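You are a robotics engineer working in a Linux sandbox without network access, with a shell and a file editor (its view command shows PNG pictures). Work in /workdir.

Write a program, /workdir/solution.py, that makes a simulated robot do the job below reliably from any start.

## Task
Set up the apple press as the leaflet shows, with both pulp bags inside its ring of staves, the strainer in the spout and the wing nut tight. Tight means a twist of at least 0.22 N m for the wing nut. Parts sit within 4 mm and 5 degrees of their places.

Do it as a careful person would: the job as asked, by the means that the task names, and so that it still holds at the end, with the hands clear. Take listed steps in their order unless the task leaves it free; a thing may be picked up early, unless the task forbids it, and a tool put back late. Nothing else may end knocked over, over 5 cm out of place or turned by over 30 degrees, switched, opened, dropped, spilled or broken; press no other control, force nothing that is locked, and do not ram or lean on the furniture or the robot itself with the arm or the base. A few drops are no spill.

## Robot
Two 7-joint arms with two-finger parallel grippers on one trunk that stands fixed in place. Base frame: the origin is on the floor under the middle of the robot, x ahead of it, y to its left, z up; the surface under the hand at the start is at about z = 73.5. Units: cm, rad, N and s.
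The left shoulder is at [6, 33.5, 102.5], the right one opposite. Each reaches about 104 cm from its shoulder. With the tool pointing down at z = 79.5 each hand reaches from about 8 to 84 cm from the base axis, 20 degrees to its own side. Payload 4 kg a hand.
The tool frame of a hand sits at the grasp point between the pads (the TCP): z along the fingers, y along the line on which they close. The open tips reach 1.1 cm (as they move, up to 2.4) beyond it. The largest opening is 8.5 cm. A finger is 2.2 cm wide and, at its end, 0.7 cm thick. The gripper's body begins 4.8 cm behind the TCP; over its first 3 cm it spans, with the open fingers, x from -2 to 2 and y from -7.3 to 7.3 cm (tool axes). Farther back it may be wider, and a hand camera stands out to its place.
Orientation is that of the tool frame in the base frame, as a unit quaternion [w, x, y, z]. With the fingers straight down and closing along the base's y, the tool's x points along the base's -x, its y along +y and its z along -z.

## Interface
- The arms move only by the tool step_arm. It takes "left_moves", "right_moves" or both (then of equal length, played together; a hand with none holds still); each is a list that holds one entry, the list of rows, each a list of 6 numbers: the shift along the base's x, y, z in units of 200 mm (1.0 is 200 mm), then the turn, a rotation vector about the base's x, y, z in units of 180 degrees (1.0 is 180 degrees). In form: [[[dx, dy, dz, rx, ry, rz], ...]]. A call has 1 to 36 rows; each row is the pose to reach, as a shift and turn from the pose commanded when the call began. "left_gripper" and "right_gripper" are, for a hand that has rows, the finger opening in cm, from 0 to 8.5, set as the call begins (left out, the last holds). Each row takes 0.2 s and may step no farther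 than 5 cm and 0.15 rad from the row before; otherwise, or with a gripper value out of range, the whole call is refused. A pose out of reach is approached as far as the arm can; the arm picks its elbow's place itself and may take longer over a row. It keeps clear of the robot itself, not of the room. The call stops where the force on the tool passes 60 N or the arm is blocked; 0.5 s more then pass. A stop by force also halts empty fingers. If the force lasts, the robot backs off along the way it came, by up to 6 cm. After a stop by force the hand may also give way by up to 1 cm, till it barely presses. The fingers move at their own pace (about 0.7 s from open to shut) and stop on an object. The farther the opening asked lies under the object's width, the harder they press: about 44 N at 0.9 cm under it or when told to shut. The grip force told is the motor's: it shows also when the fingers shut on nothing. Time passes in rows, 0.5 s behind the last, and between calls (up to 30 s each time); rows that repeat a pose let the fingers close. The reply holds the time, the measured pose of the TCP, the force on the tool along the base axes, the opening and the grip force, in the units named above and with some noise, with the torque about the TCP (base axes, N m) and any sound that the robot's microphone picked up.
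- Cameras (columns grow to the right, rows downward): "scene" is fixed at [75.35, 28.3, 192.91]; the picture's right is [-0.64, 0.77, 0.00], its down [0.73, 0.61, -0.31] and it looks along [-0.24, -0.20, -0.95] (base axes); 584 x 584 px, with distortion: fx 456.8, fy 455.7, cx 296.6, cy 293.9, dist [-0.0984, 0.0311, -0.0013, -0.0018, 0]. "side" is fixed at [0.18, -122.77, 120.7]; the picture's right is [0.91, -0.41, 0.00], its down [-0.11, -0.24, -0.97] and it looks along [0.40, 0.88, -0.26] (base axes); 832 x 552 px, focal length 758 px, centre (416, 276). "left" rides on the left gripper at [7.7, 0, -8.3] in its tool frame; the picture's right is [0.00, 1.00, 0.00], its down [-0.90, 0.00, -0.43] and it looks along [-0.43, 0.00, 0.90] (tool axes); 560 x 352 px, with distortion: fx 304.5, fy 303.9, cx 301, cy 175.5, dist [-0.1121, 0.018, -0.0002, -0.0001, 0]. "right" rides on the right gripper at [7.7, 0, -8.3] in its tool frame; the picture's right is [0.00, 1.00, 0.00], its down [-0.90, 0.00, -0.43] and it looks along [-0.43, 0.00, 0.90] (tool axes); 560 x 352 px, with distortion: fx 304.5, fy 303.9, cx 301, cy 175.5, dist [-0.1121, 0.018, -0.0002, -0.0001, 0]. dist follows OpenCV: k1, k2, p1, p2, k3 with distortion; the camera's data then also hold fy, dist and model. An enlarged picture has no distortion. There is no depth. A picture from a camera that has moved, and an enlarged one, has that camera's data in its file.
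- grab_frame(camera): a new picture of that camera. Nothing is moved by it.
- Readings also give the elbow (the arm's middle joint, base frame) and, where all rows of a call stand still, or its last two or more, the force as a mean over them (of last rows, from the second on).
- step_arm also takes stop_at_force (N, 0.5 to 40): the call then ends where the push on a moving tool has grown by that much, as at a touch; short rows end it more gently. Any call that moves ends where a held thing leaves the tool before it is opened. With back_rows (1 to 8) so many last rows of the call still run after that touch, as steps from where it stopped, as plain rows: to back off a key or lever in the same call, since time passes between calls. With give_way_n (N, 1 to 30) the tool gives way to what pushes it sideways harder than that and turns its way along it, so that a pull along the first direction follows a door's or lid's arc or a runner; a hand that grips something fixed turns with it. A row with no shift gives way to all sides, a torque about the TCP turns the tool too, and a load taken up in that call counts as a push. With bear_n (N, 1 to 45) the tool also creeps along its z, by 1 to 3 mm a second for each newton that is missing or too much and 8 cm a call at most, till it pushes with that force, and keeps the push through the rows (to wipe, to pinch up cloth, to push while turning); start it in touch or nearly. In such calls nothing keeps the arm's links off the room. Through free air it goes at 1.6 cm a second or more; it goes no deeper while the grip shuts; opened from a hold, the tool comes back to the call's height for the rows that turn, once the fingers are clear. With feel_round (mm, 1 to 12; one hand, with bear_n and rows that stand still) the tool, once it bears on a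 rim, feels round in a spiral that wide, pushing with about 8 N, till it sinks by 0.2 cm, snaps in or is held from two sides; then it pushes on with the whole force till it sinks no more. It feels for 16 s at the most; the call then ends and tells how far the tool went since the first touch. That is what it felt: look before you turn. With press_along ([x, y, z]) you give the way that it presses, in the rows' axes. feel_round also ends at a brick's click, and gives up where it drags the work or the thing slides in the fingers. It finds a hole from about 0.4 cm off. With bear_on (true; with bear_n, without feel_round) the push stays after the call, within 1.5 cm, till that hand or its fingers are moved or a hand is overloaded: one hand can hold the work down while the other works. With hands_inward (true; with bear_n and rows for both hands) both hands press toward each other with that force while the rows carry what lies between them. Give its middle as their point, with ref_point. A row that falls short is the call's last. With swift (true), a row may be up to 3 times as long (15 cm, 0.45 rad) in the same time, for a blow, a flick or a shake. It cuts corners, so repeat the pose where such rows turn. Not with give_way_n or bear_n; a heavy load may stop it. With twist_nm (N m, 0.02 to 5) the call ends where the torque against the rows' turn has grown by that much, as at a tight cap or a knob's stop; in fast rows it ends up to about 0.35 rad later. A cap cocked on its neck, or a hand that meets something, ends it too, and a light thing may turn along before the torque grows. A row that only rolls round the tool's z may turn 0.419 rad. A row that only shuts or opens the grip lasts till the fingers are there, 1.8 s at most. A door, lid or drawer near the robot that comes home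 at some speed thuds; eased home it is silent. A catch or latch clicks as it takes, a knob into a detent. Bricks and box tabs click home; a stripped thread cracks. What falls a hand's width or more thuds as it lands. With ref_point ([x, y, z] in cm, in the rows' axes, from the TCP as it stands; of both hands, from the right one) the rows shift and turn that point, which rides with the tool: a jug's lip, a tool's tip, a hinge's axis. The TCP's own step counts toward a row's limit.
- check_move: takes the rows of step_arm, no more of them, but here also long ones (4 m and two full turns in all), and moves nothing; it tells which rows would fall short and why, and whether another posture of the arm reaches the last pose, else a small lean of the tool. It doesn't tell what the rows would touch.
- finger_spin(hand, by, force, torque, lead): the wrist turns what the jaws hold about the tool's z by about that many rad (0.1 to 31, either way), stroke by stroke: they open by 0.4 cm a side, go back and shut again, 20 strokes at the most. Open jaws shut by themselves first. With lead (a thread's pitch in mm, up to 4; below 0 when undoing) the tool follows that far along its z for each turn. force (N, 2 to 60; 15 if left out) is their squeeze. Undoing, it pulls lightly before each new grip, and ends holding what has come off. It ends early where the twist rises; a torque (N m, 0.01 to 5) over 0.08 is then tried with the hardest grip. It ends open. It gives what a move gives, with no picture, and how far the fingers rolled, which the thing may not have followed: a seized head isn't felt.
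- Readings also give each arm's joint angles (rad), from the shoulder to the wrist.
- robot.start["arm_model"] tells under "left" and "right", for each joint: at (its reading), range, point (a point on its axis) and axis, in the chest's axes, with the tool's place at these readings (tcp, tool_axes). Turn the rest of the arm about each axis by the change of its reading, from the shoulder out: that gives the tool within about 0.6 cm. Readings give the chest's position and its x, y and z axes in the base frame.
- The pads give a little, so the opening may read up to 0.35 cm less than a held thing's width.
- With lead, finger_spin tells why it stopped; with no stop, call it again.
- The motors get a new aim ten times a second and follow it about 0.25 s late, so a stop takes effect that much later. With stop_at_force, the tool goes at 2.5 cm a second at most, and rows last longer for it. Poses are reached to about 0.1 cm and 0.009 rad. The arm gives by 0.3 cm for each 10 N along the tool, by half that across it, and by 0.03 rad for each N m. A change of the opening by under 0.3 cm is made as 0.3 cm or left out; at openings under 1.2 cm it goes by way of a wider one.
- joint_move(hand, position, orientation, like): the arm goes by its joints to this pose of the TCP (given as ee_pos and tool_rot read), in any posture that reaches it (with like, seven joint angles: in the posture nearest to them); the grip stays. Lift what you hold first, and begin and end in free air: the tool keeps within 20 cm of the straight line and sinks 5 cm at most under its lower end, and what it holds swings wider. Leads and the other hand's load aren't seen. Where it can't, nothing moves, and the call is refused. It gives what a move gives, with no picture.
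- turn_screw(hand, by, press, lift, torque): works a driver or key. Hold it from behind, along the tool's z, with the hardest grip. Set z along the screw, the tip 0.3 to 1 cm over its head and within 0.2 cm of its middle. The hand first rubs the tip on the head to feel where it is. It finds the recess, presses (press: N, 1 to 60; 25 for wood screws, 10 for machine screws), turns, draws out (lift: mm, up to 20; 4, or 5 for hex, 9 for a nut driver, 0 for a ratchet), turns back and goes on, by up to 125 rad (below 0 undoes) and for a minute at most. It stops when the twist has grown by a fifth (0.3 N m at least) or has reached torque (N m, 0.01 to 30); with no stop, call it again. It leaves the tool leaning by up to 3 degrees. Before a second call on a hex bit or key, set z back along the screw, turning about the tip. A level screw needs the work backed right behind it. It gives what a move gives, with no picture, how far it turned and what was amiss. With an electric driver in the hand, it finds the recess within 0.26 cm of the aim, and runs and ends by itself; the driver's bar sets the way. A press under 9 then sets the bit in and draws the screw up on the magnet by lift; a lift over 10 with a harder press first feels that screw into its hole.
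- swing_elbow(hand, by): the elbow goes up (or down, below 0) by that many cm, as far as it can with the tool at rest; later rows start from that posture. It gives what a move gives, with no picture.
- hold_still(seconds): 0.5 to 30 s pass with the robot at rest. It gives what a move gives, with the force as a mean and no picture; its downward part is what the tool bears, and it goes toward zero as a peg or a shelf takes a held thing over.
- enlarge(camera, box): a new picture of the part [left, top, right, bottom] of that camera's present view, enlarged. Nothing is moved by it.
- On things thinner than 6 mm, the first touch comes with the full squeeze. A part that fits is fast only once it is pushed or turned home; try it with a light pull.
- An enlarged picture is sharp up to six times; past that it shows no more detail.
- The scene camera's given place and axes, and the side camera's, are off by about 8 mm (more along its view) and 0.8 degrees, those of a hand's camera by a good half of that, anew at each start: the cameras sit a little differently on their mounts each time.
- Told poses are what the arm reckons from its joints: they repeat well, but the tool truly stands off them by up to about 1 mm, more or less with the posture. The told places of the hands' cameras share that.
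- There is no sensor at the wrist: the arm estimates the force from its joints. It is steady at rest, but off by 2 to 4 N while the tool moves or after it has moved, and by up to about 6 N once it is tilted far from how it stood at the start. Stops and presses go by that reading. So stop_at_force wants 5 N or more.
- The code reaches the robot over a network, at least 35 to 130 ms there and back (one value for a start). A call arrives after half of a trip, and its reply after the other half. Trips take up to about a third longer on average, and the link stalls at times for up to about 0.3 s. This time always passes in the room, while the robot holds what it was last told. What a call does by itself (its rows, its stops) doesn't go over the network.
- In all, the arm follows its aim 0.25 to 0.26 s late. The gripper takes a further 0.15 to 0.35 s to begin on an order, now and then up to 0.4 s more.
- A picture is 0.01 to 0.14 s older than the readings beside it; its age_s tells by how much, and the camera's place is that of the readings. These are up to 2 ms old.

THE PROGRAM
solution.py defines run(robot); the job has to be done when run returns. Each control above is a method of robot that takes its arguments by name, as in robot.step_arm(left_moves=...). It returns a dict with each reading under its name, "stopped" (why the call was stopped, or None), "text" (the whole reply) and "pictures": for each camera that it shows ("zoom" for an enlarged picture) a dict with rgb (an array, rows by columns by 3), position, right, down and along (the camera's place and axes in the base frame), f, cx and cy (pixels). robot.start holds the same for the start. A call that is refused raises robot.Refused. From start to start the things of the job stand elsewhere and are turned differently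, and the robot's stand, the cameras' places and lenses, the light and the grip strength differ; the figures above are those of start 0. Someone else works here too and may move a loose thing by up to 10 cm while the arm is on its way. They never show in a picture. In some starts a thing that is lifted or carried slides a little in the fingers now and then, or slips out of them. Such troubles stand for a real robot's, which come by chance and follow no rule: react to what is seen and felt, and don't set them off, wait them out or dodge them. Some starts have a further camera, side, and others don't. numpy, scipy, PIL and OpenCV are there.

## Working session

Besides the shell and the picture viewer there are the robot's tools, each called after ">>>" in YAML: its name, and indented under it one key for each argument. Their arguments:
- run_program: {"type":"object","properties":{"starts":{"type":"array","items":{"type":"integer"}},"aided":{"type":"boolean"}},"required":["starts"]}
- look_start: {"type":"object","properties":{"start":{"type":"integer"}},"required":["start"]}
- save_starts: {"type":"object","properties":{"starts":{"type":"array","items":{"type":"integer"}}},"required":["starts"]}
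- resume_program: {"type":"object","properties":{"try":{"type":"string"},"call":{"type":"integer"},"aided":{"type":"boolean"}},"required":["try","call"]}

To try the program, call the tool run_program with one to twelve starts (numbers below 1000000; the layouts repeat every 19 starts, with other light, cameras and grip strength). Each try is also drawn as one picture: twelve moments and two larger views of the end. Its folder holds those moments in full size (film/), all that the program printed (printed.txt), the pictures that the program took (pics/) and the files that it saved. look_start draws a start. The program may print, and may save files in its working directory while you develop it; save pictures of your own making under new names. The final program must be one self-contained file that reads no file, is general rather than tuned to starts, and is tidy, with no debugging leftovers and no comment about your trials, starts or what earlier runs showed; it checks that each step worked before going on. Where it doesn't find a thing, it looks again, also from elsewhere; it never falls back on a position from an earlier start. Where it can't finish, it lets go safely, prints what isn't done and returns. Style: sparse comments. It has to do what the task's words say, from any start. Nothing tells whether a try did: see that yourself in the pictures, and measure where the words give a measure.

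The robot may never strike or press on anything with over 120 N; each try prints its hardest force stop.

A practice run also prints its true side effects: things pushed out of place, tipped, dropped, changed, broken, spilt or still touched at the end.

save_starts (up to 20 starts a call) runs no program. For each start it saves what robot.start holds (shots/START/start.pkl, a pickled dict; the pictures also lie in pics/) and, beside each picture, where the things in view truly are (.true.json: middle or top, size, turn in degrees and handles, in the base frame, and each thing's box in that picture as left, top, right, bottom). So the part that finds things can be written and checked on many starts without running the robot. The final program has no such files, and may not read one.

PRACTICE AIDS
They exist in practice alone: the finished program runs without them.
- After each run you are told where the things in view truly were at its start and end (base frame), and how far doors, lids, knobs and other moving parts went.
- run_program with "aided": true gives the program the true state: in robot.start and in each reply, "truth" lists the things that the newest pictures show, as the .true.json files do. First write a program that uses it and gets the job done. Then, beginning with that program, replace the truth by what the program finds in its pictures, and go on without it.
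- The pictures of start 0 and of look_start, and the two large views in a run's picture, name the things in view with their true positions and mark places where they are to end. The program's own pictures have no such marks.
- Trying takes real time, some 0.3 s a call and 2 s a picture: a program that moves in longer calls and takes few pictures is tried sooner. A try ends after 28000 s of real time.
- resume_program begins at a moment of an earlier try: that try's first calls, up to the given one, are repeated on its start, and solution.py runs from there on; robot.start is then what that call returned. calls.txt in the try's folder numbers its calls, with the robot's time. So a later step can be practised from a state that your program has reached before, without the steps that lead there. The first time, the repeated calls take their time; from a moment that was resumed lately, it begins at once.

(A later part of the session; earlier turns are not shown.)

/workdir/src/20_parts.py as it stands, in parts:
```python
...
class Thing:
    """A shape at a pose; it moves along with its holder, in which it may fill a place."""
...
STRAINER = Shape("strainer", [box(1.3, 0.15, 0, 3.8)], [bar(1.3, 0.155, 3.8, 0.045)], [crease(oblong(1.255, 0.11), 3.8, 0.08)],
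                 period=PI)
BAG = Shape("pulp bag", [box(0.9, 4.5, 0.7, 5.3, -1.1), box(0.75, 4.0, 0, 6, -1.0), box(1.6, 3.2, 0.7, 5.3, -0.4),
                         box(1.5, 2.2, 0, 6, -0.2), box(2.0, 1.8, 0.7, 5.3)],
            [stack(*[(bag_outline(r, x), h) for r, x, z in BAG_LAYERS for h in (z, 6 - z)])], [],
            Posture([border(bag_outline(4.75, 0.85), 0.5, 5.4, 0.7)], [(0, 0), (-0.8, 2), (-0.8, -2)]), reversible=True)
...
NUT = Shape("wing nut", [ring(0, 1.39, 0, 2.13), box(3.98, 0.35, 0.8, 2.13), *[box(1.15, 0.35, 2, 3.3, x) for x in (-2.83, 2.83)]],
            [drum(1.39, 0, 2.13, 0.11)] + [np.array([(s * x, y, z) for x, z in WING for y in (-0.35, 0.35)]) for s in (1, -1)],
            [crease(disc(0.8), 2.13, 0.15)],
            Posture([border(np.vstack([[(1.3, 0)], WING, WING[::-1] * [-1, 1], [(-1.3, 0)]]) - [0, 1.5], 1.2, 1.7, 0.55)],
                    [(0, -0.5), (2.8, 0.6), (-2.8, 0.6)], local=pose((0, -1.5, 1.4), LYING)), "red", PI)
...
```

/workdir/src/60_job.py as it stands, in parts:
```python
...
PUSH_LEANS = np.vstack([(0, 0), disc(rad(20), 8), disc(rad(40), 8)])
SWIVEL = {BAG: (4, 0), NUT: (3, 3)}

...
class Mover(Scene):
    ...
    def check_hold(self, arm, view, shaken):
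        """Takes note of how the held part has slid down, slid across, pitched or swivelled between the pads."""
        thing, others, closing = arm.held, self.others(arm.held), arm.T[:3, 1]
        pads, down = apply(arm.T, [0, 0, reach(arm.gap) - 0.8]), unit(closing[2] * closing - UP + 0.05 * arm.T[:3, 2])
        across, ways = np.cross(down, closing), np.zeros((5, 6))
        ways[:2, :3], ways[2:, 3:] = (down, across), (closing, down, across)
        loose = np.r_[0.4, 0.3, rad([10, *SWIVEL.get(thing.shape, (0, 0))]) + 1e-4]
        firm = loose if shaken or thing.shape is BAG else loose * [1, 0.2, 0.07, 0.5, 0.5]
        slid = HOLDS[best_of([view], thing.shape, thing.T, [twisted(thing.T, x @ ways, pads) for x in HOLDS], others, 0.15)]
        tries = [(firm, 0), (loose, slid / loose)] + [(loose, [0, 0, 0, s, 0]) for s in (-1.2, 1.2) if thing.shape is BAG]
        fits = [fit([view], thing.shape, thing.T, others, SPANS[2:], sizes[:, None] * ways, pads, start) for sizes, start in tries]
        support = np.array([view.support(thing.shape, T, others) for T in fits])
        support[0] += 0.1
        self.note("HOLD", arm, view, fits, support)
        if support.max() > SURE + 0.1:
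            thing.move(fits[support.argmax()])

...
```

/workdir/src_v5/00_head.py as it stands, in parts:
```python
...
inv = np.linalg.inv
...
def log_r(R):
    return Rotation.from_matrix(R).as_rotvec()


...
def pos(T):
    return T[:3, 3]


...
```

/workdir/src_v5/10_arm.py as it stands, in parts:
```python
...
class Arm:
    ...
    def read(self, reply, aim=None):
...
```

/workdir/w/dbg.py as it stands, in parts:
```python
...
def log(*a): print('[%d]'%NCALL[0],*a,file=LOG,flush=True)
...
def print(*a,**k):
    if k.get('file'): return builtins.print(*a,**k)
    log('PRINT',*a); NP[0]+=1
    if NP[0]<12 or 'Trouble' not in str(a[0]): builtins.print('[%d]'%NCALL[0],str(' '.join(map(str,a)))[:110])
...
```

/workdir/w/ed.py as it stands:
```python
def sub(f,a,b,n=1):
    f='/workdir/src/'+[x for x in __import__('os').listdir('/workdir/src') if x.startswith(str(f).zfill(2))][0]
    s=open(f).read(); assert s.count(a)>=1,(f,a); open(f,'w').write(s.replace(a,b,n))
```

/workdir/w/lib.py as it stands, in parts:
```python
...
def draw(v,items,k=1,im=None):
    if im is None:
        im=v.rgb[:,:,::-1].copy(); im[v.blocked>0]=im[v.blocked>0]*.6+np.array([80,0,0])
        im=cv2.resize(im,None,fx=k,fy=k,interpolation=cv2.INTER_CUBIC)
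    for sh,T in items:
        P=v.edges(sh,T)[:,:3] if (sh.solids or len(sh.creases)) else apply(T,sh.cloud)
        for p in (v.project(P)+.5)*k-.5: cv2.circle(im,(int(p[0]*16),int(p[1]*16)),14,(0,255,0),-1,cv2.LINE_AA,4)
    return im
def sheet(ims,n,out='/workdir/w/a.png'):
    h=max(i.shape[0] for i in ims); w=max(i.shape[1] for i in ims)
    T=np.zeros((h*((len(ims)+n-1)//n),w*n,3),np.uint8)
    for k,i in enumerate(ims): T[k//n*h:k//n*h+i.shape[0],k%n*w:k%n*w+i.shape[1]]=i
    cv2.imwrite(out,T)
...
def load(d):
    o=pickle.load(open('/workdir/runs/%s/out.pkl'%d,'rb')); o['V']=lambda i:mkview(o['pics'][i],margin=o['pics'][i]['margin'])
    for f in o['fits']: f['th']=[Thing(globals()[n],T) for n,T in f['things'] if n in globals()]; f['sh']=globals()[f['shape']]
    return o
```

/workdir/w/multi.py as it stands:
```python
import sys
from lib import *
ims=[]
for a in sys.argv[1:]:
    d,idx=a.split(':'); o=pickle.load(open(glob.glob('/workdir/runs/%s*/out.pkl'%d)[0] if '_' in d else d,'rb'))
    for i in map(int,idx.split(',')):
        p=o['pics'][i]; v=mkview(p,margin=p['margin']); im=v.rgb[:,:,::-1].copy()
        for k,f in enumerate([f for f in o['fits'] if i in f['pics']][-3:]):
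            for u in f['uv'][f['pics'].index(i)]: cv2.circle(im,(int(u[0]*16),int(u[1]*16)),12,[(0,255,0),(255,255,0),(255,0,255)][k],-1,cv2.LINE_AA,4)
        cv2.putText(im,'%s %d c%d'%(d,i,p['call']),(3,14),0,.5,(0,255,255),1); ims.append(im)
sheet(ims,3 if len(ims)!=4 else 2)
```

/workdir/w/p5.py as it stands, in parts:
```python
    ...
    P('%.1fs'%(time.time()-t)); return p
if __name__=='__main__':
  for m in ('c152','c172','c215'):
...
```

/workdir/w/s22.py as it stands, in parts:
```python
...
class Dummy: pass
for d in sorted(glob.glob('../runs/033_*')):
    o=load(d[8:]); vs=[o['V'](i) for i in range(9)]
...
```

View /workdir/w/a.png

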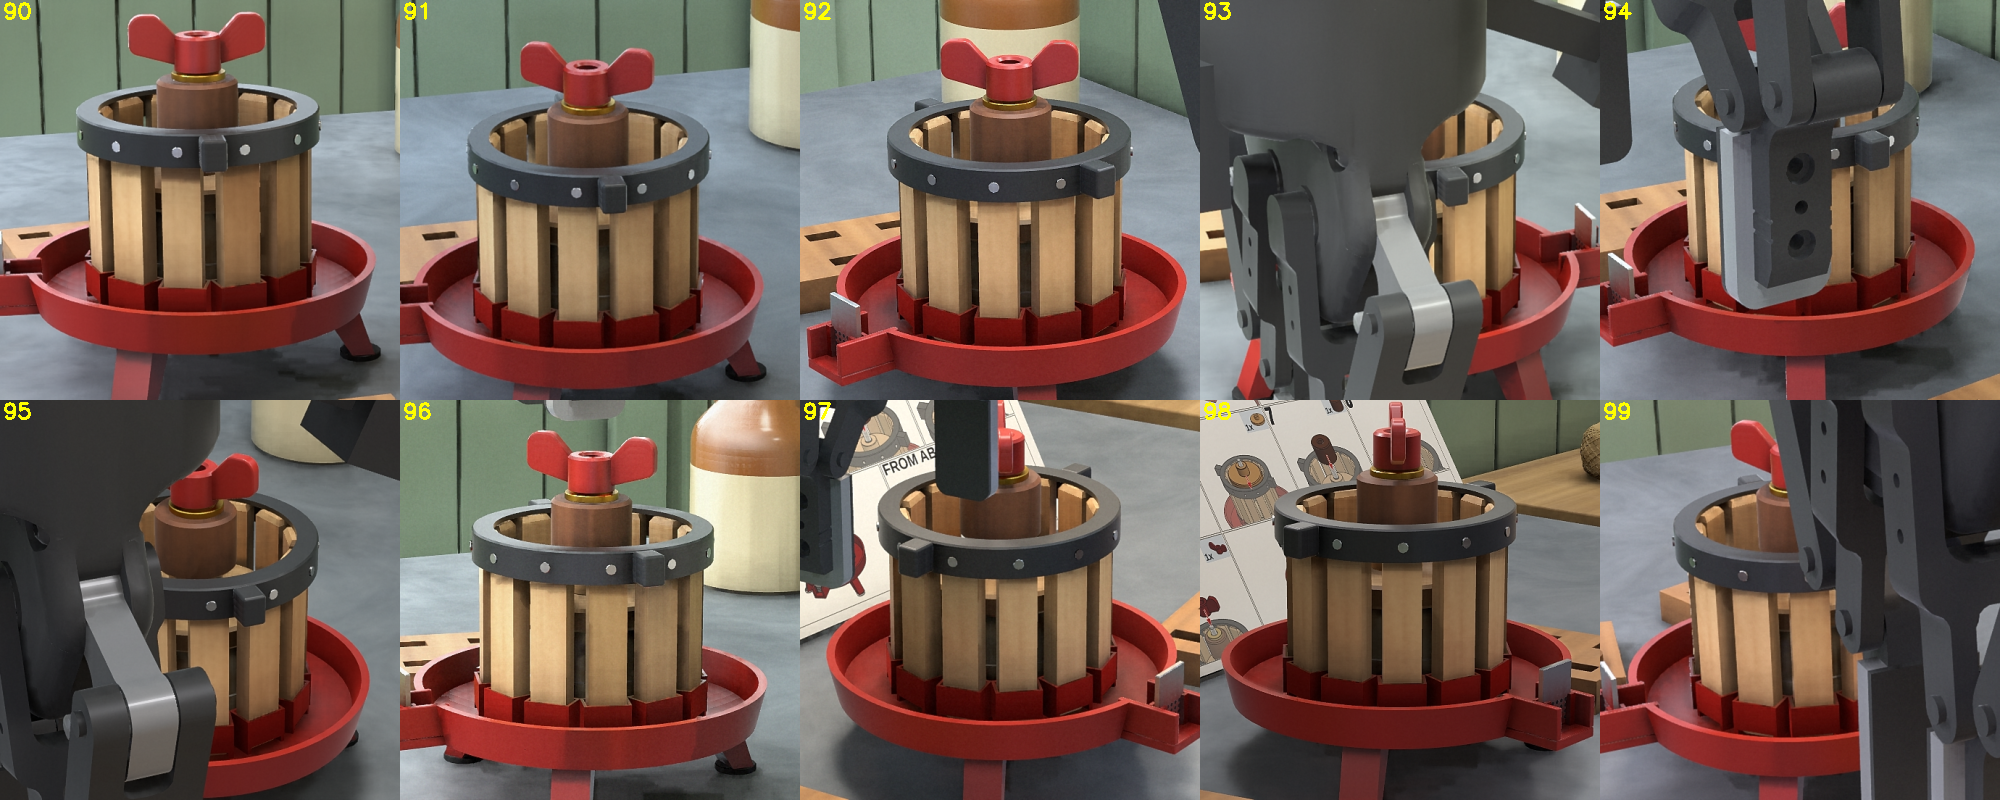

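```bash
cd /workdir; awk '/^\[6[5-9]\]|^\[7[0-9]\]|^\[8[0-9]\]|^\[9[0-7]\]|^\[11[0-5]\]/' runs/034_start96/log.txt | sed 's/ q \[[^]]*\]//; s/  */ /g' | cut -c1-190; cd w; python multi.py 034_start96:28,29,30,31,33,35
```

```text
[65] fit hoop pics [27] (55.48 -32.31 73.50 y94.9 t0.0) moved [0.07 0.08 0. ] [0. 0. 0.32] sup 0.96
[65] MARK c65
[65] PLAN strainer left cost 0.4 w 2.6 g 2 tray (37.22 34.12 78.85 y-167.8 t10.0) pull [0. 0.] -> pan (45.12 8.15 83.45 y-179.1 t10.0) slack 0
[66] step l 3 t163 [ 55.1 -30.04 100.2 ] g 8.5 F [ 0. 1.4 -1.6] M [-0.36 -0.08 -0.22] 
[67] step l 2 {'left_gripper': 3.8} t165 [ 55.13 -30.03 100.23] g 3.82 F [ 0.1 1.4 -1.7] M [-0.36 -0.08 -0.22] 
[68] join l t169 [58.69 8.5 99.85] g 3.82 F [-1.3 1. -1.4] M [-0.29 -0.22 -0.09] 
[69] join l t173 [37.22 34.11 98.82] g 3.82 F [-1. -0.2 -0.3] M [ 0.06 -0.14 -0.06] 
[70] step l 13 t176 [37.17 34.14 83.85] g 3.82 F [-0.4 1.1 1.5] M [-0.32 -0.06 -0.07] 
[71] fit strainer pics [28] (36.88 34.08 73.90 y-85.2 t0.0) moved [-0.04 0.03 0. ] [ 0. 0. -7.42] sup 0.77
[71] fit strainer pics [28] (36.88 34.10 73.90 y-85.0 t0.4) moved [-0. 0.02 0. ] [0.38 0.12 0.13] sup 0.76
[72] step l 5 {'stop_at_force': 9} t180 [37.15 34.12 78.82] g 3.82 F [ 0.2 -0.7 1. ] M [ 0.09 0.06 -0.21] 
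[73] step l 2 {'left_gripper': 1.1} t181 [37.15 34.13 78.85] g 2.61 F [ 0.2 -0.6 1.4] M [ 0.1 0.05 -0.21] 
[74] step l 6 t183 [37.18 34.12 83.84] g 2.61 F [ 0.3 0.8 -0.7] M [-0.13 -0.08 -0.32] 
[75] step l 3 t184 [37.19 34.13 86.35] g 2.61 F [0.1 0.9 0.3] M [-0.15 -0.05 -0.22] 
[76] step l 3 t185 [37.2 34.12 88.94] g 2.61 F [-1.4 0. -1.1] M [ 0.03 -0.24 -0.3 ] 
[77] join l t189 [45.03 8.2 89.39] g 2.61 F [-1.7 2.1 0.5] M [-0.15 -0.26 -0.04] 
[78] fit strainer pics [29] (44.76 8.19 84.51 y-88.8 t0.0) moved [0. 0. 0.07] [-0. 0.01 -0. ] sup 0.81
[78] fit strainer pics [29] (44.91 8.20 84.50 y-88.8 t1.6) moved [0.15 0. 0.06] [ 0.03 -1.55 0. ] sup 0.90
[78] HOLD strainer pic 29 [0.91 0.9 ] (dz0.07 x0.00 p0.0 y-0.0) 
[78] fit pan pics [29] (56.80 8.33 73.50 y-179.1 t0.0) moved [-0. -0.01 0. ] [ 0. 0. -0.02] sup 0.96
[79] step l 5 {'stop_at_force': 9} t192 [45.1 8.16 85.88] g 2.61 F [-0.4 0.9 0.9] M [-0.19 -0.01 0.02] 
[80] step l 30 {'stop_at_force': 10} t195 [45.1 8.15 85.35] g 2.61 F [-1.1 1.6 0.4] M [-0.35 -0.08 -0.06] stopped in row 11 (left hand): the force on the tool changed by as much as was asked
[80] LOWERED strainer short 1.97 offset [-0. -0. 0.]
[81] step l 5 t196 [45.07 8.18 89.4 ] g 2.61 F [-1.3 1.9 -0.5] M [-0.41 -0.26 -0.03] 
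[82] fit strainer pics [30] (44.82 8.18 84.53 y-89.3 t0.5) moved [0.02 0. 0.01] [ 0.01 -0.54 -0. ] sup 0.85
[82] fit strainer pics [30] (45.00 8.18 84.58 y-89.3 t2.1) moved [0.2 0. 0.07] [ 0.03 -2.12 -0. ] sup 0.87
[82] HOLD strainer pic 30 [0.95 0.87] (dz0.01 x-0.01 p-0.5 y-0.0) 
[82] fit pan pics [30] (56.83 8.32 73.50 y-179.1 t0.0) moved [ 0.03 -0.02 0. ] [ 0. 0. -0.03] sup 0.98
[83] step l 5 {'stop_at_force': 9} t199 [45.13 8.17 85.84] g 2.61 F [-0.8 0.6 1.2] M [-0.13 -0.17 -0.14] 
[84] step l 2 t200 [45.14 8.17 85.85] g 2.61 F [-0.8 0.7 1.3] M [-0.14 -0.18 -0.13] 
[85] step l 2 t201 [45.14 8.16 85.84] g 2.61 F [-0.4 0.8 1.2] M [-0.09 -0.17 -0.16] 
[86] step l 30 {'stop_at_force': 10} t204 [45.15 8.12 85.37] g 2.61 F [-0.3 0.5 1.2] M [ 0.21 -0.09 -0.21] stopped in row 11 (left hand): the force on the tool changed by as much as was aske
[86] LOWERED strainer short 2.00 offset [ 0.03 -0.01 0. ]
[87] step l 5 t206 [45.08 8.1 89.37] g 2.61 F [0.3 1.7 0.6] M [-0.32 -0.04 -0.19] 
[88] fit strainer pics [31] (44.76 8.11 84.52 y-89.2 t0.2) moved [-0.01 -0. 0.02] [ 0. -0.04 -0. ] sup 0.86
[88] fit strainer pics [31] (44.94 8.11 84.57 y-89.2 t1.5) moved [0.17 0. 0.06] [ 0.02 -1.65 -0.01] sup 0.87
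[88] HOLD strainer pic 31 [0.96 0.87] (dz0.02 x-0.01 p-0.0 y-0.0) 
[88] fit pan pics [31] (56.83 8.30 73.50 y-179.1 t0.0) moved [ 0.02 -0.03 0. ] [ 0. 0. -0.03] sup 0.98
[89] step l 5 {'stop_at_force': 9} t209 [44.88 8.12 85.81] g 2.61 F [-1.6 0.4 1.8] M [-0.2 -0.27 -0.09] 
[90] step l 2 t210 [44.89 8.12 85.82] g 2.61 F [-1.6 0.5 1.9] M [-0.21 -0.28 -0.09] 
[91] step l 30 {'stop_at_force': 10} t212 [44.91 8.11 85.34] g 2.61 F [-1. 0.1 1.7] M [-0.03 -0.24 -0.2 ] stopped in row 10 (left hand): the force on the tool changed by as much as was asked
[91] LOWERED strainer short 1.99 offset [ 0.02 -0.02 0. ]
[92] step l 5 t214 [44.95 8.14 89.38] g 2.61 F [-0.9 0.6 -0.3] M [-0.09 -0.05 -0.23] 
[93] fit strainer pics [32] (44.65 8.12 84.55 y-89.3 t0.3) moved [0. 0. 0.01] [ 0. -0.11 0. ] sup 0.85
[93] fit strainer pics [32] (44.76 8.12 84.60 y-89.3 t0.9) moved [0.11 0. 0.07] [ 0.01 -0.78 0. ] sup 0.89
[93] HOLD strainer pic 32 [0.95 0.89] (dz0.01 x-0.01 p-0.1 y0.0) 
[93] fit pan pics [32] (56.84 8.32 73.50 y-179.1 t0.0) moved [ 0.04 -0.01 0. ] [ 0. 0. -0.03] sup 0.96
[94] step l 5 {'stop_at_force': 9} t217 [45.32 8.17 85.85] g 2.61 F [-1. 0.7 0.9] M [-0.18 -0.29 -0.03] 
[95] step l 2 t218 [45.33 8.16 85.86] g 2.61 F [-1.1 0.8 0.9] M [-0.19 -0.29 -0.02] 
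[96] step l 2 t219 [45.41 8.13 85.79] g 2.61 F [-0.5 0.7 0.6] M [-0.24 -0.04 -0.1 ] 
[97] step l 30 {'stop_at_force': 10} t222 [45.38 8.18 85.37] g 2.61 F [-1.4 0. 0.7] M [ 0.01 -0.23 -0.17] stopped in row 10 (left hand): the force on the tool changed by as much as was asked
[97] LOWERED strainer short 2.04 offset [ 0.04 -0. 0. ]
[110] join l t243 [37.2 34.14 87.23] g 2.61 F [ 0.5 1.3 -0.7] M [-0.23 -0.03 -0.16] 
[111] step l 3 t244 [37.17 34.14 84.71] g 2.61 F [-0.9 0.1 -0.6] M [-0.05 -0.04 -0.06] 
[112] fit strainer pics [35] (36.85 34.09 79.92 y-77.9 t0.3) moved [-0. -0. 0.01] [-0.03 0.13 0. ] sup 0.87
[112] fit strainer pics [35] (35.59 33.82 80.11 y-77.9 t20.2) moved [-1.26 -0.27 0.2 ] [-4.21 19.66 0.07] sup 0.12
[112] HOLD strainer pic 35 [0.97 0.12] (dz0.01 x0.01 p0.1 y0.0) 
[112] fit tray pics [35] (37.58 31.66 73.50 y102.2 t0.0) moved [0.13 0.05 0. ] [ 0. 0. -0.01] sup 0.95
[113] step l 5 {'stop_at_force': 9} t248 [37.31 34.13 80.46] g 2.61 F [-0.6 0.2 1.4] M [-0.18 -0.07 -0.07] 
[114] step l 30 {'stop_at_force': 8} t250 [37.35 34.15 80.03] g 2.61 F [-1.6 0.6 2.3] M [-0.18 -0.33 -0.16] stopped in row 9 (left hand): the force on the tool changed by as much as was aske
[114] LOWERED strainer short 1.34 offset [0.13 0.05 0. ]
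[115] step l 5 t252 [37.35 34.16 84.74] g 1.05 F [-0.2 0.2 -0.2] M [-0.07 -0.13 -0.17] stopped in row 5 (left hand): the held thing left the tool; the commanded pose is now the measured one 
[115] PRINT Trouble: the strainer slipped out of the fingers
[115] MARK l115
[115] LOCATE pan (56.81 8.33 73.50 y-179.1 t0.0)
```

View /workdir/w/a.png

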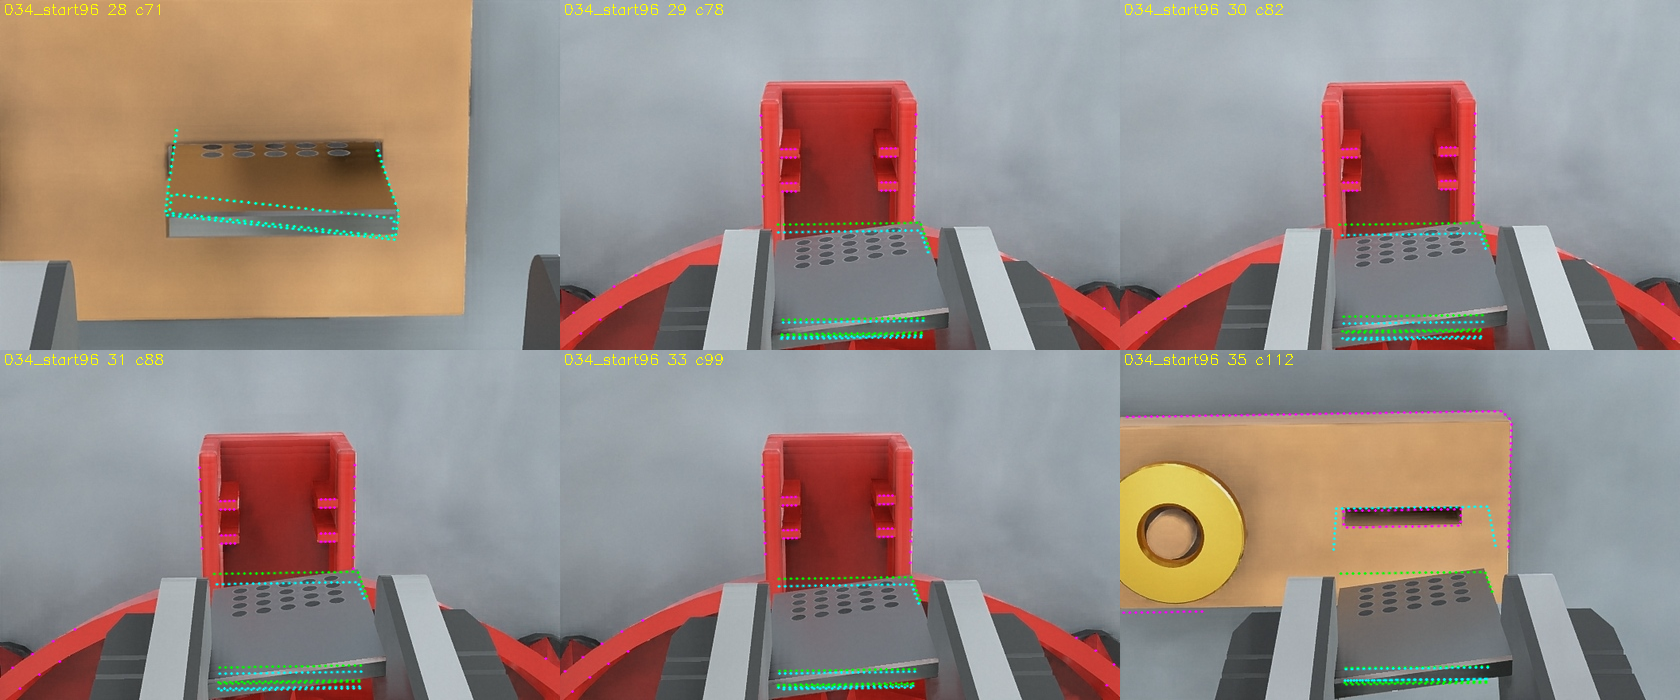

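```bash
cd /workdir/w; cat > s23.py <<'E'
from lib import *
import re,sys
def holds(name,pat):
  for d in sorted(glob.glob('../runs/'+pat)):
    try: L=open(d+'/log.txt').read()
    except: continue
    ids=[int(x) for x in re.findall(r'HOLD %s pic (\d+)'%name,L)]
    if not ids: continue
    o=load(d[8:])
    for i in ids:
        f=[f for f in o['fits'] if f['pics']==[i] and f['sh'].name==name][0]
        yield d[8:],i,o['V'](i),f,o['pics'][i]
class A: pass
def run_hold(v,f,p):
    arm=A(); arm.T=v.tool; arm.gap=p['gap']; arm.held=Thing(f['sh'],f['T0'])
    m=A(); m.others=lambda *a:f['th']; rec={}
    m.note=lambda w,a,view,fits,sup: rec.update(fits=fits,sup=sup)
    Mover.check_hold(m,arm,v,SHAKEN)
    M=arm.held.T@inv(f['T0']); r=np.degrees(log_r(M[:3,:3]))
    foot=pos(arm.held.T)-pos(f['T0'])
    return arm.held.T,'yaw %5.1f pitch %5.1f foot %s sup %s'%(r[2],r@arm.T[:3,1],foot.round(2),np.round(rec['sup'],2))
SHAKEN=False
if __name__=='__main__':
  ims=[]
  for pat in sys.argv[1:]:
    for d,i,v,f,p in holds('strainer',pat):
        T,txt=run_hold(v,f,p); print(d,i,txt)
        if 'start96' in d and i in (29,35,54,56,58,61,70,73,75,96,97,98):
            im=draw(v,[(STRAINER,T)]); cv2.putText(im,str(i),(3,14),0,.5,(0,255,255),1); ims.append(im)
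  if ims: sheet(ims[:9],3)
E
cat > /tmp/e.py <<'E'
from ed import sub
sub(60,"SWIVEL = {BAG: (4, 0), NUT: (3, 3)}","SWIVEL = {BAG: (4, 0), STRAINER: (6, 0), NUT: (3, 3)}")
sub(60,"        firm = loose if shaken or thing.shape is BAG else","        swivels = thing.shape in (BAG, STRAINER)\n        firm = loose if shaken or thing.shape is BAG else")
sub(60,"for s in (-1.2, 1.2) if thing.shape is BAG]","for s in (-1.2, 1.2) if swivels]")
E
PYTHONPATH=. python /tmp/e.py; python s23.py '034_*' '023_*' '026_*' '027_*'
```

```text
034_start90 29 yaw   0.4 pitch  -0.6 foot [ 0.06 -0.01 -0.01] sup [0.89 0.92 0.92 0.92]
034_start91 29 yaw  -0.1 pitch  -4.3 foot [-0.28  0.03  0.03] sup [0.77 0.93 0.71 0.95]
034_start92 29 yaw   0.6 pitch  -1.1 foot [0.07 0.01 0.05] sup [0.9  0.89 0.93 0.93]
034_start93 29 yaw  -0.0 pitch  -0.1 foot [-0.01  0.    0.01] sup [0.84 0.82 0.82 0.82]
034_start94 29 yaw   0.0 pitch  -0.0 foot [0.   0.   0.01] sup [0.92 0.82 0.82 0.82]
034_start95 29 yaw  -0.1 pitch  -0.2 foot [ 0.02 -0.    0.01] sup [0.95 0.94 0.94 0.94]
034_start96 29 yaw  -0.0 pitch   0.0 foot [-0.   -0.    0.05] sup [0.92 0.92 0.92 0.76]
034_start96 30 yaw   0.6 pitch  -0.0 foot [0.01 0.   0.13] sup [1.   0.9  0.9  0.75]
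034_start96 31 yaw  -0.2 pitch   0.0 foot [-0.   -0.   -0.01] sup [0.92 0.92 0.92 0.81]
034_start96 32 yaw  -0.2 pitch   0.0 foot [-0.   -0.   -0.01] sup [0.93 0.9  0.9  0.82]
034_start96 33 yaw  -0.2 pitch   0.0 foot [-0.   -0.   -0.01] sup [0.99 0.9  0.9  0.85]
034_start96 34 yaw   0.5 pitch   0.0 foot [ 0.01 -0.    0.11] sup [0.98 0.9  0.9  0.78]
034_start96 35 yaw   0.6 pitch   0.0 foot [0.01 0.   0.13] sup [0.98 0.23 0.92 0.9 ]
034_start96 54 yaw   3.1 pitch  -3.9 foot [0.27 0.01 0.14] sup [0.69 0.9  0.73 0.9 ]
034_start96 56 yaw   3.7 pitch  -4.6 foot [0.32 0.01 0.17] sup [0.67 0.96 0.67 0.67]
034_start96 58 yaw   0.6 pitch  -0.0 foot [-0.    0.    0.04] sup [0.93 0.81 0.81 0.81]
034_start96 59 yaw   0.1 pitch   0.0 foot [-0.  0.  0.] sup [1.  0.9 0.9 0.9]
034_start96 60 yaw   0.1 pitch   0.0 foot [-0.  0.  0.] sup [0.99 0.89 0.89 0.89]
034_start96 61 yaw  -0.0 pitch  -0.0 foot [ 0.  0. -0.] sup [1.   0.84 0.84 0.84]
034_start96 62 yaw  -0.5 pitch  -0.0 foot [-0.04  0.02  0.12] sup [1.   0.89 0.24 0.9 ]
034_start96 70 yaw   0.0 pitch  -3.9 foot [0.27 0.   0.02] sup [0.9  0.91 0.8  0.8 ]
034_start96 72 yaw   0.6 pitch  -0.0 foot [ 0.    0.   -0.03] sup [1.01 0.86 0.86 0.86]
034_start96 74 yaw   0.5 pitch   0.0 foot [-0.  0.  0.] sup [0.9 0.8 0.8 0.8]
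034_start96 76 yaw   0.4 pitch   0.0 foot [-0.  0. -0.] sup [1.01 0.81 0.81 0.81]
034_start96 78 yaw   0.4 pitch  -0.0 foot [ 0.    0.   -0.01] sup [0.96 0.8  0.74 0.8 ]
034_start96 80 yaw   0.5 pitch   0.0 foot [-0.  0.  0.] sup [0.95 0.86 0.86 0.86]
034_start96 96 yaw  -0.4 pitch  -0.0 foot [ 0.   -0.01 -0.01] sup [0.93 0.91 0.87 0.84]
034_start96 98 yaw   0.8 pitch   0.0 foot [-0.01  0.02  0.  ] sup [1.06 0.96 0.96 0.96]
034_start96 100 yaw   0.6 pitch   0.1 foot [-0.01  0.01 -0.  ] sup [1.05 0.95 0.95 0.95]
034_start96 102 yaw   0.7 pitch   0.1 foot [-0.01  0.01 -0.  ] sup [1.05 0.95 0.95 0.95]
034_start97 29 yaw   0.2 pitch  -1.1 foot [ 0.06 -0.01  0.01] sup [0.86 0.94 0.94 0.94]
034_start98 43 yaw  -0.3 pitch  -0.7 foot [ 0.07 -0.    0.06] sup [0.92 0.37 0.94 0.94]
034_start99 29 yaw   0.3 pitch  -0.8 foot [ 0.06  0.   -0.  ] sup [0.94 0.95 0.95 0.95]
023_start60 29 yaw   0.0 pitch  -0.0 foot [ 0.01 -0.    0.02] sup [1.05 0.95 0.95 0.95]
023_start61 29 yaw   0.1 pitch  -1.3 foot [ 0.2  -0.    0.14] sup [0.57 0.93 0.93 0.71]
023_start62 29 yaw  -0.2 pitch  -0.9 foot [ 0.01 -0.08  0.04] sup [0.92 0.94 0.94 0.94]
023_start63 29 yaw   0.3 pitch  -0.1 foot [0.01 0.   0.01] sup [1.03 0.93 0.93 0.93]
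023_start64 29 yaw   0.5 pitch  -0.8 foot [ 0.02 -0.    0.01] sup [0.94 0.95 0.95 0.95]
023_start65 29 yaw  -0.3 pitch  -0.1 foot [ 0.01 -0.    0.01] sup [0.69 0.   0.63 0.63]
023_start66 29 yaw   0.1 pitch  -0.1 foot [0.01 0.   0.04] sup [0.94 0.84 0.84 0.84]
023_start67 29 yaw   0.2 pitch  -0.2 foot [ 0.02 -0.    0.04] sup [0.94 0.84 0.84 0.84]
023_start68 29 yaw   0.0 pitch  -0.2 foot [-0.01 -0.   -0.04] sup [0.76 0.66 0.66 0.66]
023_start69 29 yaw   0.3 pitch  -0.2 foot [0.02 0.   0.  ] sup [0.96 0.84 0.84 0.84]
026_start70 29 yaw  -0.1 pitch  -1.2 foot [ 0.05 -0.    0.01] sup [0.9  0.53 0.95 0.95]
026_start71 29 yaw  -0.1 pitch  -0.2 foot [ 0.02 -0.    0.04] sup [0.83 0.82 0.82 0.82]
026_start72 29 yaw   0.0 pitch  -1.1 foot [-0.09  0.01  0.05] sup [0.8  0.93 0.93 0.93]
026_start73 29 yaw   0.2 pitch  -0.2 foot [0.02 0.   0.02] sup [1.05 0.91 0.95 0.95]
026_start74 29 yaw  -0.2 pitch  -1.1 foot [-0.06  0.    0.01] sup [0.86 0.94 0.94 0.94]
026_start75 29 yaw  -0.1 pitch  -1.5 foot [0.2  0.01 0.16] sup [0.61 0.72 0.71 0.71]
026_start76 29 yaw   0.1 pitch  -0.1 foot [ 0.01  0.   -0.01] sup [0.84 0.82 0.82 0.82]
026_start77 29 yaw   0.2 pitch  -0.1 foot [-0.01 -0.   -0.06] sup [1.03 0.84 0.84 0.84]
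026_start79 29 yaw   0.1 pitch  -0.1 foot [ 0.02 -0.    0.03] sup [1.05 0.95 0.95 0.95]
027_start78 9 yaw  -0.4 pitch  -0.0 foot [ 0.01 -0.    0.03] sup [0.88 0.78 0.78 0.78]
```

View /workdir/w/a.png

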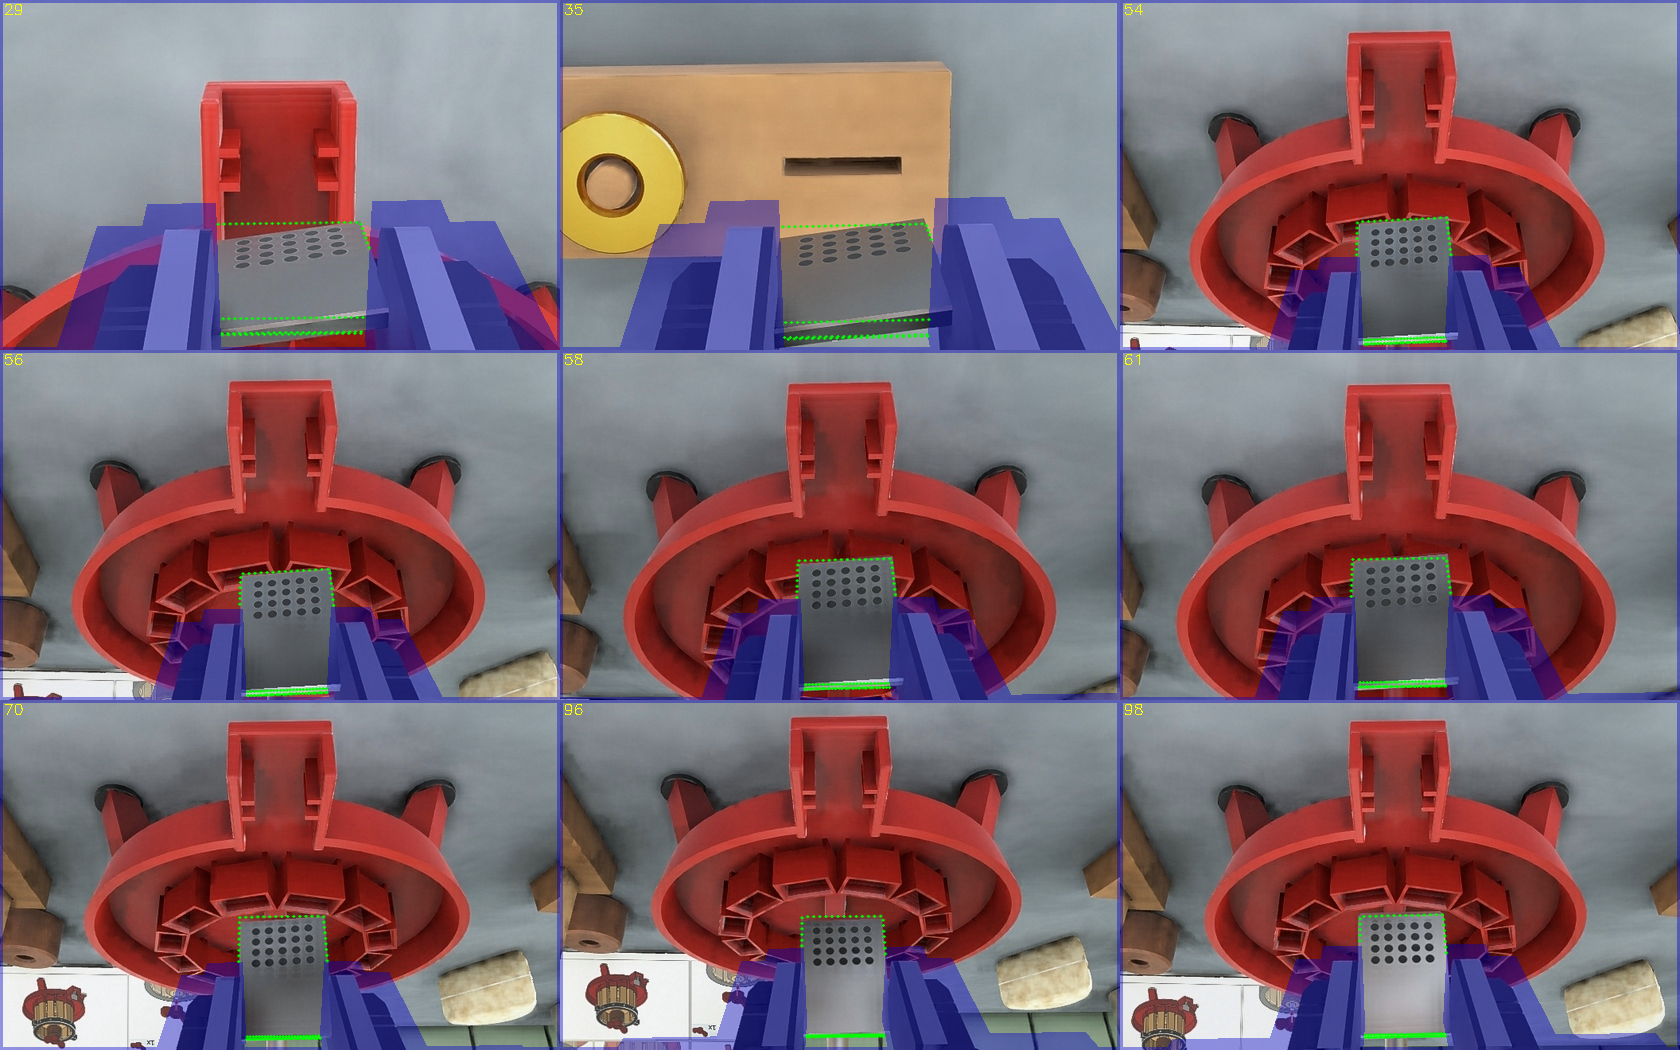

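```bash
cd /workdir; f(){ sed 's/ q \[[^]]*\]//; s/ M \[[^]]*\]//; s/  */ /g' | cut -c1-${1:-150}; }; echo == 92; grep -E "PLAN|PRINT|LOCATED|LOWERED|HOLD|fit stave" runs/034_start92/log.txt | awk '{c=substr($1,2)+0; if(c>=316&&c<=416)print}' | grep -v "fit stave.*t[0-9.]*) moved.*xx" | awk '!/fit stave/ || n++<6' | f; echo == hoop; for s in 92 98 99; do grep -B3 -m1 "hoop has been moved" runs/034_start$s/log.txt | grep fit | f; grep "LOCATED hoop" runs/034_start$s/log.txt; done; echo == 93;  grep -E "PLAN|PRINT|LOCATED|LOWERED|HOLD|fit pulp" runs/034_start93/log.txt | awk '{c=substr($1,2)+0; if(c>=80&&c<=200)print}' | awk '!/fit pulp/ || (substr($1,2)+0>=150 && substr($1,2)+0<=158)' | f
```

```text
== 92
[318] fit stave pics [70] (59.30 -4.06 74.10 y175.9 t0.0) moved [ 0.09 -0.02 0. ] [ 0. 0. -0.2] sup 0.94
[325] fit stave pics [71] (61.56 16.96 91.52 y-130.7 t0.1) moved [-0. -0. -0.01] [-0. 0. 0.] sup 0.93
[325] fit stave pics [71] (61.56 16.96 91.53 y-130.7 t0.1) moved [0. 0. 0.] [-0.03 0.03 0. ] sup 0.89
[325] HOLD stave pic 71 [1.03 0.89] (dz-0.01 x-0.00 p-0.0 y0.0) 
[329] LOWERED stave short -0.01 offset [-0.08 -0.07 0. ]
[332] fit stave pics [72] (61.55 16.89 78.50 y-130.7 t0.0) moved [-0.03 -0.04 0. ] [ 0. 0. -0.08] sup 0.90
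[332] PLAN stave left cost 0.6 w 1.2 g 2 rack (58.59 -9.21 85.85 y-3.9 t10.0) pull [0. 0.] -> pan (60.29 14.39 90.25 y-100.6 t10.0) slack 0
[337] fit stave pics [73] (58.99 -9.24 74.10 y176.1 t0.0) moved [ 0.13 -0.01 0. ] [ 0. 0. -0.02] sup 0.65
[337] fit stave pics [73] (59.42 -9.19 74.11 y175.9 t2.4) moved [0.43 0.06 0.01] [ 0.3 -2.39 -0.12] sup 0.81
[344] HOLD stave pic 74 [0.96 0.83] (dz-0.01 x-0.01 p0.2 y-0.0) 
[346] LOWERED stave short 2.15 offset [-0.1 -0.1 0. ]
[348] HOLD stave pic 75 [0.93 0.83] (dz0.01 x-0.01 p0.5 y0.0) 
[351] LOWERED stave short 2.14 offset [-0.11 -0.11 0. ]
[353] HOLD stave pic 76 [0.94 0.87] (dz0.03 x-0.02 p0.0 y0.0) 
[356] LOWERED stave short 2.15 offset [-0.08 -0.11 0. ]
[358] HOLD stave pic 77 [0.91 0.84] (dz0.00 x0.00 p-0.3 y-0.0) 
[361] LOWERED stave short 2.18 offset [-0.08 -0.11 0. ]
[363] HOLD stave pic 78 [0.95 0.85] (dz0.03 x-0.03 p0.9 y0.0) 
[366] LOWERED stave short 2.16 offset [-0.11 -0.12 0. ]
[368] HOLD stave pic 79 [0.87 0.84] (dz0.02 x-0.01 p-0.0 y0.0) 
[373] LOWERED stave short 2.49 offset [-0.08 -0.1 0. ]
[374] PRINT Trouble: the pan does not take the stave
[378] HOLD stave pic 80 [0.79 0.77] (dz-0.02 x-0.02 p-3.9 y-0.0) 
[380] LOWERED stave short 0.34 offset [ 0.1 -0.02 0. ]
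[394] LOCATED pan (66.05 12.95 73.50 y-175.4 t0.0) [64.85 12.85 83.35] table
[394] PLAN stave left cost 0.6 w 1.2 g 1 rack (58.69 -9.30 85.85 y176.1 t10.0) pull [0. 0.] -> pan (60.20 14.29 90.25 y79.6 t10.0) slack 0
[407] HOLD stave pic 88 [0.94 0.84] (dz-0.03 x0.00 p-0.1 y-0.0) 
[409] LOWERED stave short -0.03 offset [0.06 0.06 0. ]
[412] PLAN hoop right cost 3.2 w 1.4 g 23 table (55.73 -30.55 76.21 y-172.9 t20.0) pull [0. 0.] -> pan (66.79 3.75 90.61 y-85.4 t20.0) slack 0
== hoop
[418] fit hoop pics [90] (64.94 -29.38 73.50 y-173.3 t0.0) moved [0.05 0.03 0. ] [ 0. 0. -0.47] sup 0.01
[418] fit hoop pics [90] (64.95 -29.34 73.50 y-171.3 t2.8) moved [ 0.01 0.03 -0. ] [-1.59 0.26 2.08] sup 0.01
[437] LOCATED hoop (66.04 -23.29 73.50 y6.9 t0.0) [ 66.04 -23.29  74.5 ] table
[392] fit hoop pics [96] (63.81 -31.17 73.50 y-4.8 t0.0) moved [0. 0. 0.] [0. 0. 0.] sup 0.00
[392] fit hoop pics [96] (63.81 -31.17 73.50 y-5.3 t10.4) moved [0. 0. 0.] [0. 0. 0.] sup 0.00
[410] LOCATED hoop (58.63 -29.57 73.50 y176.5 t0.0) [ 58.63 -29.57  74.5 ] table
[331] fit hoop pics [74] (55.89 -28.24 73.50 y110.0 t0.0) moved [ 0.1 -0.12 0. ] [0. 0. 2.21] sup -0.00
[331] fit hoop pics [74] (56.07 -28.60 73.51 y112.8 t9.8) moved [ 0.18 -0.36 0.01] [-3.83 -0.78 2.54] sup 0.04
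[348] LOCATED hoop (48.99 -27.74 73.50 y105.2 t0.0) [ 48.99 -27.74  74.5 ] table
== 93
[91] HOLD pulp bag pic 32 [0.87 0.79 0.71 0.74] (dz-0.00 x-0.02 p2.0 y0.0) 
[93] LOWERED pulp bag short 0.03 offset [0. 0.04 0. ]
[96] PLAN pulp bag left cost 2.6 w 3.9 g 29 table (56.83 13.35 85.01 y179.6 t15.8) pull [0. 0.] -> pan (56.57 13.46 84.82 y178.4 t20.0) slack 0
[108] HOLD pulp bag pic 35 [0.9 0.8 0.25 0.75] (dz0.06 x-0.07 p-0.6 y-0.1) 
[111] LOWERED pulp bag short 0.28 offset [0. 0.05 0. ]
[114] PLAN pulp bag left cost 2.3 w 3.9 g 16 table (47.23 48.54 79.88 y-163.1 t12.0) pull [0. 0.] -> pan (56.91 19.15 84.88 y178.4 t12.0) slack 0
[126] HOLD pulp bag pic 38 [0.94 0.84 0.84 0.84] (dz-0.01 x-0.00 p1.5 y0.1) 
[128] LOWERED pulp bag short 0.60 offset [-0.03 0.05 0. ]
[130] HOLD pulp bag pic 39 [0.79 0.69 0.69 0.8 ] (dz0.11 x-0.02 p2.1 y1.5) SLID(dz0.02 x0.01 p0.8 y-0.0)
[135] LOWERED pulp bag short 0.39 offset [-0.02 0.04 0. ]
[138] PLAN pulp bag left cost 5.3 w 3.9 g 21 table (57.14 19.45 84.82 y174.8 t20.0) pull [0. 0.] -> pan (56.82 19.15 84.82 y178.4 t20.0) slack 0
[149] HOLD pulp bag pic 42 [1. 0.9 0.9 0.9] (dz0.07 x-0.14 p-0.2 y0.3) 
[151] LOWERED pulp bag short 0.40 offset [-0.02 0.04 0. ]
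[153] fit pulp bag pics [43] (59.45 19.25 78.50 y85.6 t0.0) moved [-0.05 0.17 0. ] [ 0. 0. -2.82] sup 0.03
[153] fit pulp bag pics [43] (59.01 18.93 78.54 y88.6 t10.3) moved [-0.44 -0.32 0.04] [-8.39 3.24 2.88] sup 0.05
[158] fit pulp bag pics [44] (59.96 19.17 78.50 y85.8 t0.0) moved [0.46 0.09 0. ] [ 0. 0. -2.61] sup 0.23
[158] fit pulp bag pics [44] (60.17 19.60 78.52 y85.9 t6.8) moved [0.21 0.44 0.02] [ 5.19 -3.65 -0.04] sup 0.27
[158] PRINT Trouble: the pulp bag did not stay in its place
[184] LOCATED pulp bag (58.84 18.58 79.04 y91.5 t18.1) [59.23 19.43 81.89] table
[184] PLAN pulp bag left cost 3.1 w 3.9 g 5 table (56.90 20.41 85.41 y5.0 t20.4) pull [0. 0.] -> pan (56.72 19.16 84.82 y-1.6 t20.0) slack 0
[195] HOLD pulp bag pic 59 [1.06 0.96 0.96 0.13] (dz0.01 x0.13 p2.7 y1.4) 
[197] LOWERED pulp bag short 0.19 offset [0.01 0.03 0. ]
[200] PLAN stave left cost 0.4 w 1.2 g 0 rack (65.14 39.21 85.87 y-7.3 t0.0) pull [0. 0.] -> pan (65.17 14.52 90.27 y-106.6 t0.0) slack 0
```

```bash
cd /workdir/w; python multi.py 034_start92:73,74,75 034_start93:40,42,43
```

```text
(no output)
```

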